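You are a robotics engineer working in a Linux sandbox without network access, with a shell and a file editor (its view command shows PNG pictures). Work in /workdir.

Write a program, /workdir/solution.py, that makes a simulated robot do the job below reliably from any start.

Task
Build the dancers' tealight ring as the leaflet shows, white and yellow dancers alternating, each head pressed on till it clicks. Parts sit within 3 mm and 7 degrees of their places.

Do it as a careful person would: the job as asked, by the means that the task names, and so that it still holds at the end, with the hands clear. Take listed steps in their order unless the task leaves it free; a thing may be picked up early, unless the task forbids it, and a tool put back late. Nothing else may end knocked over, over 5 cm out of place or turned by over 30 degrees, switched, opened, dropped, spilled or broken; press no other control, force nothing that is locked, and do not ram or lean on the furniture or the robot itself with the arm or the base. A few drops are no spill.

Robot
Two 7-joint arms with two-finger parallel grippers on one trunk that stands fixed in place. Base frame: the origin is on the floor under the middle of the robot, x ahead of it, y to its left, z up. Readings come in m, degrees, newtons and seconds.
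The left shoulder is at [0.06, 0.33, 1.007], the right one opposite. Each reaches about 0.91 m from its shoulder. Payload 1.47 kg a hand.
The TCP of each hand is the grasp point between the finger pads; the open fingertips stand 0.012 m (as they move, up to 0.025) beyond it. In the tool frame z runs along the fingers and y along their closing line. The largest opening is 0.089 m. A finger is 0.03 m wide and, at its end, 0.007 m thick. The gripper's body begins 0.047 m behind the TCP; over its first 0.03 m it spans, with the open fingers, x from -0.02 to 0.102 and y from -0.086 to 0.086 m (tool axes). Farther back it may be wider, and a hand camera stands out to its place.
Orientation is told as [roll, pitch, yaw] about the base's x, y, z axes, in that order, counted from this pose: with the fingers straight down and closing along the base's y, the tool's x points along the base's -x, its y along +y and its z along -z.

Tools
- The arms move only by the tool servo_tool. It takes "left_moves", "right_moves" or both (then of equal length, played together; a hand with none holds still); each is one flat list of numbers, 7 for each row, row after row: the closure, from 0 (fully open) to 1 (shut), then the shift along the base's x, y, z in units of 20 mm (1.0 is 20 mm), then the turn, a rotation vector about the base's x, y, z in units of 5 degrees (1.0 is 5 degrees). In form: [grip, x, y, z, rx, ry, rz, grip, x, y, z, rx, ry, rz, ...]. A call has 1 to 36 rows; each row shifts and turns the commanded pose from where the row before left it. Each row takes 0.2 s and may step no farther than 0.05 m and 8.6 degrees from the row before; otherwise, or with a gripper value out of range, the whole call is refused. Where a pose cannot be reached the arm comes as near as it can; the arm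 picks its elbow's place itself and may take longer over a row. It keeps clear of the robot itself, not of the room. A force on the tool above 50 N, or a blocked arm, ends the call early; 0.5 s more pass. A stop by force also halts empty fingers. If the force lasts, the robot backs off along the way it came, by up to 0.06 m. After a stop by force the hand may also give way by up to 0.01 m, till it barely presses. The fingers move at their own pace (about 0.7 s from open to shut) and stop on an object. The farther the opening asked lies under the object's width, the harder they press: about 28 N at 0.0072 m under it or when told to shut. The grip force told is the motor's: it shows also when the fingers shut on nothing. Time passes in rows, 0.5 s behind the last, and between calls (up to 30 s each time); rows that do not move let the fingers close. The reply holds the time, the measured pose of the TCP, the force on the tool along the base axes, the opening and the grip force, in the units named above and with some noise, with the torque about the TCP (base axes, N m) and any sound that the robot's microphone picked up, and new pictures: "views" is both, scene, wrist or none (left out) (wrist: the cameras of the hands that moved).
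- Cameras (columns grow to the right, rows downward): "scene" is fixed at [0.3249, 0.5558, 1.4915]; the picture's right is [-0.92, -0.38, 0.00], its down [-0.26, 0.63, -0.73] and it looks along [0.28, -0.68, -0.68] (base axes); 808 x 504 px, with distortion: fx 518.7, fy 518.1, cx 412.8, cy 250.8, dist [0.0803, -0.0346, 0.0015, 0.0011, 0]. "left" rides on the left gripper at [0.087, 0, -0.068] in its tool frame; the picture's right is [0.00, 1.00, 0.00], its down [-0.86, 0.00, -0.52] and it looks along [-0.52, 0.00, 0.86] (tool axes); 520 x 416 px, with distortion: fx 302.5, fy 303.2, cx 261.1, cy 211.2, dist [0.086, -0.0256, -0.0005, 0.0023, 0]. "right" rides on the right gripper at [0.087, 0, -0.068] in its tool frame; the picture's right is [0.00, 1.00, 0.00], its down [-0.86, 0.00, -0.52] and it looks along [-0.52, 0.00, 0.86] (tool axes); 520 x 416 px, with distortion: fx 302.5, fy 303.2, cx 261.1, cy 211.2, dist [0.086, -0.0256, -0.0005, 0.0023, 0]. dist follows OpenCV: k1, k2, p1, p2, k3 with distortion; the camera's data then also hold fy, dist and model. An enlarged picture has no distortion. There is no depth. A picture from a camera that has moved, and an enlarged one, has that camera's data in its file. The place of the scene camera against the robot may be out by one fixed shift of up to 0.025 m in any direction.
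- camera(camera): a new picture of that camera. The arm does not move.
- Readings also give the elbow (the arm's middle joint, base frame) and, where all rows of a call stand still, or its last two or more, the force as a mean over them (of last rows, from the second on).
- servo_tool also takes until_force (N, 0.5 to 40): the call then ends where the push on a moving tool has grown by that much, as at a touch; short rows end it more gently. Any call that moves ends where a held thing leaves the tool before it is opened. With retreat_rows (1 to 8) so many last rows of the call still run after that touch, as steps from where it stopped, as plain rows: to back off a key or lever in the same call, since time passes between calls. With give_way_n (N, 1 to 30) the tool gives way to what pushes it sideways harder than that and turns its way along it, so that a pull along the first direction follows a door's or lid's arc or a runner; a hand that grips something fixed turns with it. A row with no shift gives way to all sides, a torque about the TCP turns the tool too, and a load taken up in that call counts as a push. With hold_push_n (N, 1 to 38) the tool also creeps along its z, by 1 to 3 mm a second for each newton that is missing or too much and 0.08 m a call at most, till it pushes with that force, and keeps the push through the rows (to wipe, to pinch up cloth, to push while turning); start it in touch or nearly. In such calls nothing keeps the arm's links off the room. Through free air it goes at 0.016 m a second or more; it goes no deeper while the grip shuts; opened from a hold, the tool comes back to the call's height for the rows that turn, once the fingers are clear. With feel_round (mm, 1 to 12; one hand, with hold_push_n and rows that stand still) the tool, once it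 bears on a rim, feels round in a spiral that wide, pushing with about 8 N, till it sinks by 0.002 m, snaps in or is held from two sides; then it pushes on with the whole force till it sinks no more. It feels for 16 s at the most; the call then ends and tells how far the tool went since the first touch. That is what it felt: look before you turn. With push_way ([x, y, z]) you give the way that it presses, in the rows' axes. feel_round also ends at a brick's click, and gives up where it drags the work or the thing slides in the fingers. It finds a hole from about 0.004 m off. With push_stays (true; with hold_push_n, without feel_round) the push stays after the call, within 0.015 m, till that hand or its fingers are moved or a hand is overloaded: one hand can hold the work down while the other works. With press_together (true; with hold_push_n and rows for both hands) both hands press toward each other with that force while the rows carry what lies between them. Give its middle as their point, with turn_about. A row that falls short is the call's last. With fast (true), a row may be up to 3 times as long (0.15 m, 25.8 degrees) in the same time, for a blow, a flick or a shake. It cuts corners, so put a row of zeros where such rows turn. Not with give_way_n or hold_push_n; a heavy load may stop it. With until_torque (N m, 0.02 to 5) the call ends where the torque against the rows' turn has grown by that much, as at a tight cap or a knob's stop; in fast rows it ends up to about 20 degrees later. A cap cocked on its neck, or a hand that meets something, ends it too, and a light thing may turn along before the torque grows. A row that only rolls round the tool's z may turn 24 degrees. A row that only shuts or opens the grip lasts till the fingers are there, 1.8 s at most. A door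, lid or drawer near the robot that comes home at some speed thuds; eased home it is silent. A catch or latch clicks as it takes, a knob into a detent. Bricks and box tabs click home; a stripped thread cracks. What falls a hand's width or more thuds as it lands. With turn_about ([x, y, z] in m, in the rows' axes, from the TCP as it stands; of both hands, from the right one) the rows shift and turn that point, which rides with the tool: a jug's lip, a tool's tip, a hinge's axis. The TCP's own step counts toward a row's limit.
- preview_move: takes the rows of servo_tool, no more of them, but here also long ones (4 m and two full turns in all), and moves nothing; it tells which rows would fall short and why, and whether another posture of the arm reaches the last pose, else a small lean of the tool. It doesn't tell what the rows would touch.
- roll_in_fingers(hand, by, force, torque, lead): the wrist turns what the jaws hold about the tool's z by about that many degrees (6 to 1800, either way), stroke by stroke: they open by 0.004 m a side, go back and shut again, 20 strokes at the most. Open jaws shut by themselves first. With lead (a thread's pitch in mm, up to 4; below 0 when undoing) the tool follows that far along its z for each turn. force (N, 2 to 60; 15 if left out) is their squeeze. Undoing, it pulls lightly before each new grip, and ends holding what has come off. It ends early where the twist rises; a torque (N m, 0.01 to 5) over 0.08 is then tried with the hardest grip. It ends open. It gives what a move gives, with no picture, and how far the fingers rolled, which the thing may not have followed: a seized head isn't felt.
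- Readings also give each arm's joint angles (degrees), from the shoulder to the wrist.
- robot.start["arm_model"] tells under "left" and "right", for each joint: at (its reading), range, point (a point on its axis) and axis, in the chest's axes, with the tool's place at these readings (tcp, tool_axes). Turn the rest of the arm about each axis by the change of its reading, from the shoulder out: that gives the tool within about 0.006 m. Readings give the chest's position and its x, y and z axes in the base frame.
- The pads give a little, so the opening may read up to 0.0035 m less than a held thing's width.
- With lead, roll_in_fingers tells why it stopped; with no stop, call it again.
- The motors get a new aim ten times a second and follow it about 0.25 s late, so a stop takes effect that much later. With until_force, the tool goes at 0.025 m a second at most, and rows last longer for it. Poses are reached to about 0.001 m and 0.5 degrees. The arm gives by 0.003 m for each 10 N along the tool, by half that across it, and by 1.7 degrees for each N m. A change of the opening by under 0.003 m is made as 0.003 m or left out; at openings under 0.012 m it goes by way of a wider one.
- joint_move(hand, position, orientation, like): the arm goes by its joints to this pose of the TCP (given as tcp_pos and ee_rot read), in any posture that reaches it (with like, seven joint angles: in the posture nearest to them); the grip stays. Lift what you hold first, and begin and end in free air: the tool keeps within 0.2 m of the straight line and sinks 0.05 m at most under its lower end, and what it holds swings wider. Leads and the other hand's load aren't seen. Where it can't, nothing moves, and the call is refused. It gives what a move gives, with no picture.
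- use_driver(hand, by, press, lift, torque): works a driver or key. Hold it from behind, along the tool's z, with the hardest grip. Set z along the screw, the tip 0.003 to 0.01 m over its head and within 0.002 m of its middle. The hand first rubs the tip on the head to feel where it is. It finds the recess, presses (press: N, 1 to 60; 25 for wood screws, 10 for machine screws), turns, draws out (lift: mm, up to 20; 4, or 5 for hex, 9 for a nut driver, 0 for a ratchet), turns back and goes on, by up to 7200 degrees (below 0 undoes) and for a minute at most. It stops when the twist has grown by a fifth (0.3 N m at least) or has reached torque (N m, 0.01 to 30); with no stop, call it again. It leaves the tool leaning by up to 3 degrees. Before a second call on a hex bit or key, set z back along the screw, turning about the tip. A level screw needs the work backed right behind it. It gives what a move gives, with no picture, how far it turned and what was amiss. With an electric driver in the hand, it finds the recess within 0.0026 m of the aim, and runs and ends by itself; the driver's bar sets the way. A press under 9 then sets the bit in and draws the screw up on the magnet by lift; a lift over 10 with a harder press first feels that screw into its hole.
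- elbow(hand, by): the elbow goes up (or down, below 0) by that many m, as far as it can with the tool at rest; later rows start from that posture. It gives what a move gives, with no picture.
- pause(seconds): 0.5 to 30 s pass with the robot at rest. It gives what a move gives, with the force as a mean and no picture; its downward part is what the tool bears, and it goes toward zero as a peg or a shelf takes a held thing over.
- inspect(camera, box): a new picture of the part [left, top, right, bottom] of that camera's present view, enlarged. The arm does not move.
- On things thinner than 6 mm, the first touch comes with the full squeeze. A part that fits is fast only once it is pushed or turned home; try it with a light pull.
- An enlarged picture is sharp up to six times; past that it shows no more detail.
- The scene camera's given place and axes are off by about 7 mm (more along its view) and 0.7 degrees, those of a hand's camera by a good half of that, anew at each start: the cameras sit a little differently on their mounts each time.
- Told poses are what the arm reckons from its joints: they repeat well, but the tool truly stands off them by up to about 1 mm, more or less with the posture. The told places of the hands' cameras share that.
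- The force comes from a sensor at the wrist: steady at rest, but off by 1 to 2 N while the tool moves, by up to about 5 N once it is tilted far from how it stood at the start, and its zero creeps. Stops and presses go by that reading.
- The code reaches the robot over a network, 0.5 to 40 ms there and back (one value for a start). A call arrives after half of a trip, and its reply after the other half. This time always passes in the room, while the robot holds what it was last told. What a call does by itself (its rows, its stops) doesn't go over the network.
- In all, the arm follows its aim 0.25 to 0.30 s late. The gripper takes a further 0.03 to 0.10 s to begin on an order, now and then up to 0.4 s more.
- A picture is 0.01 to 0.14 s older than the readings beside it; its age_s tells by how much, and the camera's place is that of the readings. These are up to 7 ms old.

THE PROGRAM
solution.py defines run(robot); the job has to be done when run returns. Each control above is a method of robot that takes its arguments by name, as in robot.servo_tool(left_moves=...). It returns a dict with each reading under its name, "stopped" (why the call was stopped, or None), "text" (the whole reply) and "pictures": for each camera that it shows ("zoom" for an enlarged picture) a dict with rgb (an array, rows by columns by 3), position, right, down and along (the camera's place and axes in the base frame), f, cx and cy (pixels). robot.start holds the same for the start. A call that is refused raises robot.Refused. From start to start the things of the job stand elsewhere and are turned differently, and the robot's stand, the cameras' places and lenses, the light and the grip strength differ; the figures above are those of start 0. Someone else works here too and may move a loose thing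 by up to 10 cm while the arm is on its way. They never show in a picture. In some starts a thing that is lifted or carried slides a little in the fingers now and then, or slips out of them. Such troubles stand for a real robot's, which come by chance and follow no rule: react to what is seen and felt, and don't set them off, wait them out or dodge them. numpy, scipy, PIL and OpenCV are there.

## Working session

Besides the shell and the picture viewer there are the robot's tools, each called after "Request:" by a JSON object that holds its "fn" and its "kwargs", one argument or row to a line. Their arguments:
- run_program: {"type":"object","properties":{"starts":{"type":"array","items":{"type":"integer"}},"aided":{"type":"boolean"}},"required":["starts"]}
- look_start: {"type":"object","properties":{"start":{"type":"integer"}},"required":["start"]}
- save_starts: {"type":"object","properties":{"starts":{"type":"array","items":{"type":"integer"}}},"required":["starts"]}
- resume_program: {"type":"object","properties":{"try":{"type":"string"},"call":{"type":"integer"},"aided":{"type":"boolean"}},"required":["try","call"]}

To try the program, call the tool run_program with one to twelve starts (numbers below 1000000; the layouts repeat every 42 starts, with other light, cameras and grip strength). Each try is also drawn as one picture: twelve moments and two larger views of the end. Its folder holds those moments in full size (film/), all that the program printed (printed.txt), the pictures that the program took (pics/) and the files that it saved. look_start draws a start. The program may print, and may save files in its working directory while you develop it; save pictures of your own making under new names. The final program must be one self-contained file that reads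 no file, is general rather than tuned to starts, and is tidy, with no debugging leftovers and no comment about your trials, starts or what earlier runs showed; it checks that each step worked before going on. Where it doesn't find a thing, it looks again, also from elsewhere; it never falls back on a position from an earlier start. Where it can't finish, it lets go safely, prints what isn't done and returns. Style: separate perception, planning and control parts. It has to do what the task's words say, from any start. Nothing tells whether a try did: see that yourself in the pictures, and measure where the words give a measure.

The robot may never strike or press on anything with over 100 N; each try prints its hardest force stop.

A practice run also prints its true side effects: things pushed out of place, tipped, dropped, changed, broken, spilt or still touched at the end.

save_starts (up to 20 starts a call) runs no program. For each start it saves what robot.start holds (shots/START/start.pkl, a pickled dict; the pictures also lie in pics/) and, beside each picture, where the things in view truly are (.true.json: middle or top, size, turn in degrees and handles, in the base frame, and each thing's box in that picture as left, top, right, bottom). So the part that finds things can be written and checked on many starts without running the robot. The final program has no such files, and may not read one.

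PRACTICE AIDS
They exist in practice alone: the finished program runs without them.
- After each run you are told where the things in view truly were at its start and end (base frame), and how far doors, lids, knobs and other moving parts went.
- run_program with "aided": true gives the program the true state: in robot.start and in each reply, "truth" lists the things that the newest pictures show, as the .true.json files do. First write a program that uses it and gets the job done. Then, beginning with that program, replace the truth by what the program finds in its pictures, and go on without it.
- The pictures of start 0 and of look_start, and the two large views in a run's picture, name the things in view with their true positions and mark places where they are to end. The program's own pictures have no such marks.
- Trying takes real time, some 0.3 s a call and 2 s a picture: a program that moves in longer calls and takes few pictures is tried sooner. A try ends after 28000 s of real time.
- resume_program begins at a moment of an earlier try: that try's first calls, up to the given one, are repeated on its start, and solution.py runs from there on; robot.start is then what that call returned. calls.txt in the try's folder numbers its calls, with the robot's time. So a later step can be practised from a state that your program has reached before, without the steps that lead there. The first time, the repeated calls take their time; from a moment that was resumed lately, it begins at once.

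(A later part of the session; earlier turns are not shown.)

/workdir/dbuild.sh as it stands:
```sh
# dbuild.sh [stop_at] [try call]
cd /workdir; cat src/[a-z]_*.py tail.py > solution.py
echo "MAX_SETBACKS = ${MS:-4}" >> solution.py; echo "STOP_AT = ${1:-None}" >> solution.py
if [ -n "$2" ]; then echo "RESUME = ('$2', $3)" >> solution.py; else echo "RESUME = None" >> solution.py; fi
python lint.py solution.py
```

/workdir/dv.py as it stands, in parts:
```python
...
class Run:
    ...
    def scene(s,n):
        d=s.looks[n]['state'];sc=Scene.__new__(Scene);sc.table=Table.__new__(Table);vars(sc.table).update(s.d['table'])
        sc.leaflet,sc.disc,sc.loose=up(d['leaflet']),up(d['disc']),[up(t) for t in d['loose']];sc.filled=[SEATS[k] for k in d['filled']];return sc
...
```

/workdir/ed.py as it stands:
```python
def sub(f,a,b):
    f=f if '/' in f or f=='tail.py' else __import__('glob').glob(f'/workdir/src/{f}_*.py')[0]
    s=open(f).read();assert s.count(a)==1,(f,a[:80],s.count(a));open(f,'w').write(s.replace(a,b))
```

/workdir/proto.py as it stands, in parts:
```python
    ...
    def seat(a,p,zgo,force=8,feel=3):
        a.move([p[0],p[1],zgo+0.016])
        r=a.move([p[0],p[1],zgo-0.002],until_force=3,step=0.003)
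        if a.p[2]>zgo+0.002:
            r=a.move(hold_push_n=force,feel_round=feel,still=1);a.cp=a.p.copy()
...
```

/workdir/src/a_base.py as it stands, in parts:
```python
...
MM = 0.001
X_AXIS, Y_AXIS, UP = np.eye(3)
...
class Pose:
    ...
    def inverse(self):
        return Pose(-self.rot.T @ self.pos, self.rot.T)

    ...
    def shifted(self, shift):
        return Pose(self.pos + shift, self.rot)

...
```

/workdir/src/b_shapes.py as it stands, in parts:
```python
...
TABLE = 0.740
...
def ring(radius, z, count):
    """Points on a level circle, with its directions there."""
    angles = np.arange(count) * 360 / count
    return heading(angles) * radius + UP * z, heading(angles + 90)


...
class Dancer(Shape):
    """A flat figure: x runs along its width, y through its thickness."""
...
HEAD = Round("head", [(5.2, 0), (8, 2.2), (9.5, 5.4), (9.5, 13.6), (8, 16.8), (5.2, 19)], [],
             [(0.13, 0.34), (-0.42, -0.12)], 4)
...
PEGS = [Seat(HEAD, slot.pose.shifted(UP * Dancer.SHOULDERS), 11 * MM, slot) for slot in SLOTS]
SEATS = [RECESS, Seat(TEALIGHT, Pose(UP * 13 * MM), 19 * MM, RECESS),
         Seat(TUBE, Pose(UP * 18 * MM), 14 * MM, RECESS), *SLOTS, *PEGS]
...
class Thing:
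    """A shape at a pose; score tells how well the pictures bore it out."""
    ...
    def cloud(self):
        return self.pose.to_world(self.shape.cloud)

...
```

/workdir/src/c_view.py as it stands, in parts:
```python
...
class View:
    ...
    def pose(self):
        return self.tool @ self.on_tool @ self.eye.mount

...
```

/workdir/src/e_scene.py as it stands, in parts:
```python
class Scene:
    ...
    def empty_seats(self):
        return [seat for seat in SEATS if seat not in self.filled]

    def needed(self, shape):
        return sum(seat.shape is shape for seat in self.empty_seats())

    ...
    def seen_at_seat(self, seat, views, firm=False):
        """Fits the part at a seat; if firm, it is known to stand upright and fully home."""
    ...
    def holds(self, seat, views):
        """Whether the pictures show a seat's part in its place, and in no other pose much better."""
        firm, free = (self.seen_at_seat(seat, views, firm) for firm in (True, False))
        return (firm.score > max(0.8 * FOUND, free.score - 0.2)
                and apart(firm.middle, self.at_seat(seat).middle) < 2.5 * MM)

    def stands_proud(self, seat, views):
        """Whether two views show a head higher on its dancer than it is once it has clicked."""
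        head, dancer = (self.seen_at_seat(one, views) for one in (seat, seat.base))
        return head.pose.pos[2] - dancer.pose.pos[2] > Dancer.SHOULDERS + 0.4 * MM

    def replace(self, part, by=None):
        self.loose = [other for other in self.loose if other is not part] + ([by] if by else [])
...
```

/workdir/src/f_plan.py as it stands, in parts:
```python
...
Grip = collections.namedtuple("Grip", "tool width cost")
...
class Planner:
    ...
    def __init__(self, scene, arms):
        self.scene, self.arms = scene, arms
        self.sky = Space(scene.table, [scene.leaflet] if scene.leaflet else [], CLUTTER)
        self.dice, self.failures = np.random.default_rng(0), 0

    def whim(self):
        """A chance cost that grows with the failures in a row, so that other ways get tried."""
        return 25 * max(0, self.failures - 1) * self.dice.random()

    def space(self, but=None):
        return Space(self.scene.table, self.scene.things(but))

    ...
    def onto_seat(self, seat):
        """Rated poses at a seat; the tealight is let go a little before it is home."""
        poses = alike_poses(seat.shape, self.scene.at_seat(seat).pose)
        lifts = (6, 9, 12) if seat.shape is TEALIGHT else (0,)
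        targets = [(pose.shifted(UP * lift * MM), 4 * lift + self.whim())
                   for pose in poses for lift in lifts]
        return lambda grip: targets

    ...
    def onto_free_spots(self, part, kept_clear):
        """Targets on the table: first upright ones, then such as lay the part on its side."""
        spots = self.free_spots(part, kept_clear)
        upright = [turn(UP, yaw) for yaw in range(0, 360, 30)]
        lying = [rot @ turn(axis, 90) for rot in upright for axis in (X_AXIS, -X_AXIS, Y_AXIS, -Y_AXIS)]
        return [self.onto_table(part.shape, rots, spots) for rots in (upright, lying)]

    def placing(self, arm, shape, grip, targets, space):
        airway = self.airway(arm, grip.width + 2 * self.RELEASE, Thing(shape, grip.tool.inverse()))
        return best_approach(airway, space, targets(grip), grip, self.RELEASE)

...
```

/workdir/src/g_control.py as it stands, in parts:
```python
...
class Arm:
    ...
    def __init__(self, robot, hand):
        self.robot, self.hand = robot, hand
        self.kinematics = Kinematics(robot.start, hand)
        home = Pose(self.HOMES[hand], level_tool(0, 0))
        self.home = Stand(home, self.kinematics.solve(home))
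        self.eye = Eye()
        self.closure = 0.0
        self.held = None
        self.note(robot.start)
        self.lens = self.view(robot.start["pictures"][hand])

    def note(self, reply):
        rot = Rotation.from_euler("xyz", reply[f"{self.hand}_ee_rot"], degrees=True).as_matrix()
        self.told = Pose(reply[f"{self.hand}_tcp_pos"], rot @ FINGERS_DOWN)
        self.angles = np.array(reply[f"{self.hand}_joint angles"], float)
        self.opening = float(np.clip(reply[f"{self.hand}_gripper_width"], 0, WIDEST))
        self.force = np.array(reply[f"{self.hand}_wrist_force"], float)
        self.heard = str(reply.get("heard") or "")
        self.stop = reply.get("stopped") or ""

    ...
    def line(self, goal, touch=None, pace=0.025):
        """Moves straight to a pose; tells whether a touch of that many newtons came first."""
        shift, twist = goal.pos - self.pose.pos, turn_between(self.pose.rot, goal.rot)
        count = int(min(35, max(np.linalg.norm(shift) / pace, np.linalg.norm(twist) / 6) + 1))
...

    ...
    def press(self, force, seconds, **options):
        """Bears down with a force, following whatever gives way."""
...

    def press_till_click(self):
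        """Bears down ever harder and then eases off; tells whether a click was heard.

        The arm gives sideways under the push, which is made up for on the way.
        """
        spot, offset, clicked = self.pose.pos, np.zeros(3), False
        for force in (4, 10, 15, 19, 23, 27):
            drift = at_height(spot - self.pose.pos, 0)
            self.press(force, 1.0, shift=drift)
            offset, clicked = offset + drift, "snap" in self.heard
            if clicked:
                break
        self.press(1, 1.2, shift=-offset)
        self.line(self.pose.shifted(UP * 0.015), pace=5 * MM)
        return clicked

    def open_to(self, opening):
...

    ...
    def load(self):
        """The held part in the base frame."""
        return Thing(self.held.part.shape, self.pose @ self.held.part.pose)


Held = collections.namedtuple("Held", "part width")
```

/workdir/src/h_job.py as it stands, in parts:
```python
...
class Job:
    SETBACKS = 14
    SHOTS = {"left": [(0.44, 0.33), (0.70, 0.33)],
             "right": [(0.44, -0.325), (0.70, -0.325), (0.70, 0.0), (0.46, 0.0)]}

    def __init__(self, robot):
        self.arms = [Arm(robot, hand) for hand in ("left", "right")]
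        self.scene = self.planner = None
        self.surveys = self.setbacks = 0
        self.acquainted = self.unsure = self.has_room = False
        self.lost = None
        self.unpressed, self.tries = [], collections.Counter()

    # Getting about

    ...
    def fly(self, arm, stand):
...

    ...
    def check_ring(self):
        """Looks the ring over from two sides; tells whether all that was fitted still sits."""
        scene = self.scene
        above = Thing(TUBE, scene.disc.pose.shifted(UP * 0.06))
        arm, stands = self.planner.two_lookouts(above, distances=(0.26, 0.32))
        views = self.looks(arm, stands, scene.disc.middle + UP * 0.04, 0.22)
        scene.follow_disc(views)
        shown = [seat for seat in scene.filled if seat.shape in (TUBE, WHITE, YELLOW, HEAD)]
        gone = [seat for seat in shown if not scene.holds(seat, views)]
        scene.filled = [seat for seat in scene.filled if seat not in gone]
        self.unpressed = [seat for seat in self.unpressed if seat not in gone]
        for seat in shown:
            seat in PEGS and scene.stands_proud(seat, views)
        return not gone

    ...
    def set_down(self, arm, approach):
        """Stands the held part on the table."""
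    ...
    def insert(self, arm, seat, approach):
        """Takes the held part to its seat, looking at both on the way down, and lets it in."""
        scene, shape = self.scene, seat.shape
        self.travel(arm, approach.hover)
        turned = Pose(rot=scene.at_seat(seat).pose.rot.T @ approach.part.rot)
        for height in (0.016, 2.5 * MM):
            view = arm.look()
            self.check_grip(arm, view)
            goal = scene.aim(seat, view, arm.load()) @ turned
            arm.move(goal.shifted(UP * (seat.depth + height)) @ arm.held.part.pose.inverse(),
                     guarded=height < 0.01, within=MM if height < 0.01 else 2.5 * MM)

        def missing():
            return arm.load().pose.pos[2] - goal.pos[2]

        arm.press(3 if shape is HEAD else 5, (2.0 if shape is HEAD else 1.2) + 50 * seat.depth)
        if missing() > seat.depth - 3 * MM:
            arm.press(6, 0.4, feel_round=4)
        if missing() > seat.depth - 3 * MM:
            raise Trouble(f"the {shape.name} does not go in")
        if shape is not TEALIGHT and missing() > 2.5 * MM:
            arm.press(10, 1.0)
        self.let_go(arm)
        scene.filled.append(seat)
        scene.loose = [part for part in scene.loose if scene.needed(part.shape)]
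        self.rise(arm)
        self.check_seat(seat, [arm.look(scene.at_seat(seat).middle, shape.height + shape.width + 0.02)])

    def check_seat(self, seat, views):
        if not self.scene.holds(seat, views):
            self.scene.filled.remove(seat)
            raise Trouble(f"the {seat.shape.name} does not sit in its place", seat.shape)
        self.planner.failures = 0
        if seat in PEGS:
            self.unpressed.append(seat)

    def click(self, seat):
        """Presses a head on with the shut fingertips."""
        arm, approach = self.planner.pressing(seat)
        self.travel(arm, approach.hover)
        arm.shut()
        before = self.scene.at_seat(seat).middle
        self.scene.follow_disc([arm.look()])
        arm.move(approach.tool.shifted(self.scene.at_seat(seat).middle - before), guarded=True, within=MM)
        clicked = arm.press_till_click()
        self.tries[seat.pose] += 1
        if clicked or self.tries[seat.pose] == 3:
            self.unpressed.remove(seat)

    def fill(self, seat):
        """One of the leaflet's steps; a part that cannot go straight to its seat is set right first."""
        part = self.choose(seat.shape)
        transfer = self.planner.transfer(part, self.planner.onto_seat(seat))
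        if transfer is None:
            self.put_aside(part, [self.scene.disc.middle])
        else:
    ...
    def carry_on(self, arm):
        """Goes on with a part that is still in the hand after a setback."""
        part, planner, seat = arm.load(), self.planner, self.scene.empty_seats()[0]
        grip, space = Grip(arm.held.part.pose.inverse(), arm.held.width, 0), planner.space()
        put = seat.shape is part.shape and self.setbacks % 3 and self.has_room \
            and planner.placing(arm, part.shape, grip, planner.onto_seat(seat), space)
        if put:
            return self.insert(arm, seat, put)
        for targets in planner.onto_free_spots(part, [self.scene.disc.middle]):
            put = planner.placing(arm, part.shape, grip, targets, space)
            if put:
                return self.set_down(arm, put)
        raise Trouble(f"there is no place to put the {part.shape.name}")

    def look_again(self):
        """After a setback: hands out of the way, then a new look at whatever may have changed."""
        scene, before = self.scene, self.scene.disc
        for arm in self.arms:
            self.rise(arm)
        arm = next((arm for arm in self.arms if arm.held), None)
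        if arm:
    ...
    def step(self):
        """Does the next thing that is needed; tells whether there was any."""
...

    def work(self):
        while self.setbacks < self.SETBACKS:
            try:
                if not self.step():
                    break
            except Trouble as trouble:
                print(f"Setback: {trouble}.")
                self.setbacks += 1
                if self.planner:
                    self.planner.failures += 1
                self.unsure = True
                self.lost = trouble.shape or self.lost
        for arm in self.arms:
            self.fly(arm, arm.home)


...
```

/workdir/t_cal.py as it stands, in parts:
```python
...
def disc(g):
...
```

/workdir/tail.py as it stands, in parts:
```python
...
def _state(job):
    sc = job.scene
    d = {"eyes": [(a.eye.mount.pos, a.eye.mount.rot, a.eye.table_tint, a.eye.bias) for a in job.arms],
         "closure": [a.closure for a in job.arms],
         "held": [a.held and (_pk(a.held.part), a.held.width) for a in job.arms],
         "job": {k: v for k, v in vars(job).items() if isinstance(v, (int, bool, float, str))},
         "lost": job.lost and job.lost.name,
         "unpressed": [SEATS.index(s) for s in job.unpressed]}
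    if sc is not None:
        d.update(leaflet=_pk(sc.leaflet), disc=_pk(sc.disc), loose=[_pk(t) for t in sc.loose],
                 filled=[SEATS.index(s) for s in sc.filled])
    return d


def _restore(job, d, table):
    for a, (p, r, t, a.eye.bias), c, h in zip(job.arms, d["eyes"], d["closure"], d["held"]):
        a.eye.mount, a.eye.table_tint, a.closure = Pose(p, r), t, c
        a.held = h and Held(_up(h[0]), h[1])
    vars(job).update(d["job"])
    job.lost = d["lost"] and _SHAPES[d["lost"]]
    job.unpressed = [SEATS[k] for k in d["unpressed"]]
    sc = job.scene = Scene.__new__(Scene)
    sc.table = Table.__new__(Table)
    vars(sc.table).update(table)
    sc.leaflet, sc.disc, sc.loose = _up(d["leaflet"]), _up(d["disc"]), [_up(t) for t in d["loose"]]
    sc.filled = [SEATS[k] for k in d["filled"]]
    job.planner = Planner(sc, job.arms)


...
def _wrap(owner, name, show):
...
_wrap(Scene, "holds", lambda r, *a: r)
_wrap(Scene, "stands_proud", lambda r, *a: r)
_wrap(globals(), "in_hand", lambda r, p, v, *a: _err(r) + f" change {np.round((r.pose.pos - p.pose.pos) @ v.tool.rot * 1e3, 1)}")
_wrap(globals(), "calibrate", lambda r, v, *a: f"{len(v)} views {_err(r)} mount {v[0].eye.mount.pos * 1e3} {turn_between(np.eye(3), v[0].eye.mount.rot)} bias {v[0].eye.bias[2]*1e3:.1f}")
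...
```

```bash
cd /workdir && cat > e1.py <<'EOF'
from ed import sub
sub('e', '''    def stands_proud(self, seat, views):
        """Whether two views show a head higher on its dancer than it is once it has clicked."""
        head, dancer = (self.seen_at_seat(one, views) for one in (seat, seat.base))
        return head.pose.pos[2] - dancer.pose.pos[2] > Dancer.SHOULDERS + 0.4 * MM

''', '')
sub('tail.py', '''_wrap(Scene, "stands_proud", lambda r, *a: r)
''', '')
sub('h', '''        for seat in shown:
            seat in PEGS and scene.stands_proud(seat, views)
''', '')
sub('h', '''    def work(self):
        while self.setbacks < self.SETBACKS:
            try:
                if not self.step():
                    break
            except Trouble as trouble:
                print(f"Setback: {trouble}.")
                self.setbacks += 1
                if self.planner:
                    self.planner.failures += 1
                self.unsure = True
                self.lost = trouble.shape or self.lost
        for arm in self.arms:
            self.fly(arm, arm.home)
''', '''    def withdraw(self, arm):
        """Puts down whatever a hand still holds and takes the hand clear of the table."""
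        if arm.held:
            try:
                self.unload(arm)
            except Trouble:
                arm.lower_and_open()
        if self.planner:
            self.fly(arm, arm.home)

    def report(self, checked):
        empty = self.scene.empty_seats() if self.scene else SEATS
        for name, count in collections.Counter(seat.shape.name for seat in empty).items():
            print(f"Not done: {count} x {name} still to be fitted.")
        silent = [seat for seat in PEGS if seat not in empty and seat not in self.clicked]
        if silent:
            print(f"Not done: {len(silent)} x head not heard to click.")
        if not empty and not silent:
            print("The ring is built." if checked else "Not done: the last check of the ring.")

    def work(self):
        done = False
        while not done and self.setbacks < self.SETBACKS and self.failures < self.FAILURES_IN_A_ROW:
            try:
                done = not self.step()
            except Trouble as trouble:
                print(f"Setback: {trouble}.")
                self.setbacks += 1
                self.count_failures(self.failures + 1)
                self.unsure = True
                self.lost = trouble.shape or self.lost
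        for arm in sorted(self.arms, key=lambda arm: arm.held is not None):
            try:
                self.withdraw(arm)
            except Trouble as trouble:
                print(f"Not done: the {arm.hand} hand is not back at rest, as {trouble}.")
        self.report(done)
''')
sub('h', '''    SETBACKS = 14
''', '''    SETBACKS, FAILURES_IN_A_ROW, PRESSES = 30, 10, 3
''')
sub('h', '''        self.surveys = self.setbacks = 0
''', '''        self.surveys = self.setbacks = self.failures = 0
''')
sub('h', '''        self.unpressed, self.tries = [], collections.Counter()

''', '''        self.unpressed, self.clicked = [], set()

    def count_failures(self, count):
        self.failures = count
        if self.planner:
            self.planner.restlessness = 25 * max(0, count - 1)

''')
sub('h', '''        self.planner.failures = 0
        if seat in PEGS:
            self.unpressed.append(seat)
''', '''        self.count_failures(0)
''')
sub('h', '''        clicked = arm.press_till_click()
        self.tries[seat.pose] += 1
        if clicked or self.tries[seat.pose] == 3:
            self.unpressed.remove(seat)
''', '''        self.unpressed.remove(seat)
        if arm.press_till_click():
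            self.note_click(seat)

    def note_click(self, seat):
        self.clicked.add(seat)
        self.unpressed = [other for other in self.unpressed if other is not seat]
''')
sub('h', '''        arm.press(3 if shape is HEAD else 5, (2.0 if shape is HEAD else 1.2) + 50 * seat.depth)
''', '''        clicks = arm.clicks
        arm.press(3 if shape is HEAD else 5, (2.0 if shape is HEAD else 1.2) + 50 * seat.depth)
''')
sub('h', '''        scene.filled.append(seat)
        scene.loose = [part for part in scene.loose if scene.needed(part.shape)]
''', '''        scene.filled.append(seat)
        scene.loose = [part for part in scene.loose if scene.needed(part.shape)]
        if seat in PEGS:
            self.clicked.discard(seat)
            self.unpressed += [seat] * self.PRESSES
            if arm.clicks > clicks:
                self.note_click(seat)
''')
sub('h', '''        if not self.scene.holds(seat, views):
            self.scene.filled.remove(seat)
''', '''        if not self.scene.holds(seat, views):
            self.strike_off([seat])
''')
sub('h', '''        scene.filled = [seat for seat in scene.filled if seat not in gone]
        self.unpressed = [seat for seat in self.unpressed if seat not in gone]
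        return not gone
''', '''        self.strike_off(gone)
        return not gone

    def strike_off(self, seats):
        self.scene.filled = [seat for seat in self.scene.filled if seat not in seats]
        self.unpressed = [seat for seat in self.unpressed if seat not in seats]
''')
sub('h', '''        if put:
            return self.insert(arm, seat, put)
        for targets in planner.onto_free_spots(part, [self.scene.disc.middle]):
            put = planner.placing(arm, part.shape, grip, targets, space)
            if put:
                return self.set_down(arm, put)
''', '''        if put:
            self.insert(arm, seat, put)
        else:
            self.unload(arm)

    def unload(self, arm):
        """Sets the held part down on a free spot."""
        part, planner = arm.load(), self.planner
        for targets in planner.onto_free_spots(part, [self.scene.disc.middle]):
            put = planner.placing(arm, part.shape, arm.grip(), targets, planner.space())
            if put:
                return self.set_down(arm, put)
''')
sub('h', '''        grip, space = Grip(arm.held.part.pose.inverse(), arm.held.width, 0), planner.space()
        put = seat.shape is part.shape and self.setbacks % 3 and self.has_room \\
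            and planner.placing(arm, part.shape, grip, planner.onto_seat(seat), space)
''', '''        put = (seat.shape is part.shape and self.failures % 3 and self.has_room
               and planner.placing(arm, part.shape, arm.grip(), planner.onto_seat(seat), planner.space()))
''')
sub('f', '''        self.dice, self.failures = np.random.default_rng(0), 0

    def whim(self):
        """A chance cost that grows with the failures in a row, so that other ways get tried."""
        return 25 * max(0, self.failures - 1) * self.dice.random()
''', '''        self.dice, self.restlessness = np.random.default_rng(0), 0

    def whim(self):
        """A chance cost, raised after failures so that other ways get tried."""
        return self.restlessness * self.dice.random()
''')
sub('g', '''        self.held = None
        self.note(robot.start)
''', '''        self.held = None
        self.clicks = 0
        self.note(robot.start)
''')
sub('g', '''        self.force = np.array(reply[f"{self.hand}_wrist_force"], float)
        self.heard = str(reply.get("heard") or "")
''', '''        self.clicks += "snap" in str(reply.get("heard"))
''')
sub('g', '''        spot, offset, clicked = self.pose.pos, np.zeros(3), False
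''', '''        spot, offset, clicks = self.pose.pos, np.zeros(3), self.clicks
''')
sub('g', '''            offset, clicked = offset + drift, "snap" in self.heard
            if clicked:
                break
''', '''            offset = offset + drift
            if self.clicks > clicks:
                break
''')
sub('g', '''        return clicked
''', '''        return self.clicks > clicks

    def lower_and_open(self):
        """Lets go of a part once it bears on whatever is below it."""
        if self.held:
            drop = self.load().cloud[:, 2].min() - TABLE
            self.line(self.pose.shifted(-UP * drop), touch=3)
        self.open_to(self.opening + 0.012)
''')
sub('g', '''        return Thing(self.held.part.shape, self.pose @ self.held.part.pose)
''', '''        return Thing(self.held.part.shape, self.pose @ self.held.part.pose)

    def grip(self):
        return Grip(self.held.part.pose.inverse(), self.held.width, 0)
''')
sub('tail.py', '''         "unpressed": [SEATS.index(s) for s in job.unpressed]}''', '''         "clicked": [SEATS.index(s) for s in job.clicked],
         "unpressed": [SEATS.index(s) for s in job.unpressed]}''')
sub('tail.py', '''    job.unpressed = [SEATS[k] for k in d["unpressed"]]
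''', '''    job.unpressed = [SEATS[k] for k in d["unpressed"]]
    job.clicked = {SEATS[k] for k in d.get("clicked", [])}
''')
EOF
python e1.py && MS=5 bash dbuild.sh && grep -n "\.force\|\.heard" src/*.py; grep -h "snap\|click" runs/015_start0/log.txt | head -5 | cut -c1-200
```

```text
[322  418.7]     . servo l 5r g1.00 d[-1.7  0.6  0. ] {'hold_push_n': 17} -> [0.6652 0.0207 0.8671] F [-0.2  1.5 15.9] w 0.0  snap
[359  469.9]     . servo r 5r g1.00 d[-1.3 -0.6  0. ] {'hold_push_n': 17} -> [0.5674 0.0633 0.8672] F [-1.6 -0.9 15.4] w 0.0  snap
[391  505.3]     . servo r 5r g1.00 d[-1.7 -1.6  0. ] {'hold_push_n': 17} -> [ 0.5807 -0.0412  0.8671] F [-1.7  0.2 15.4] w 0.0  snap
[426  547.9]     . servo l 5r g1.00 d[-1.5  1.   0. ] {'hold_push_n': 17} -> [0.6271 0.0693 0.8669] F [-1.3  0.3 16.1] w 0.0  snap
[461  587.6]     . servo r 5r g1.00 d[-2. -1.  0.] {'hold_push_n': 17} -> [0.5441 0.0066 0.8673] F [-0.6 -1.2 17.1] w 0.0  snap
```

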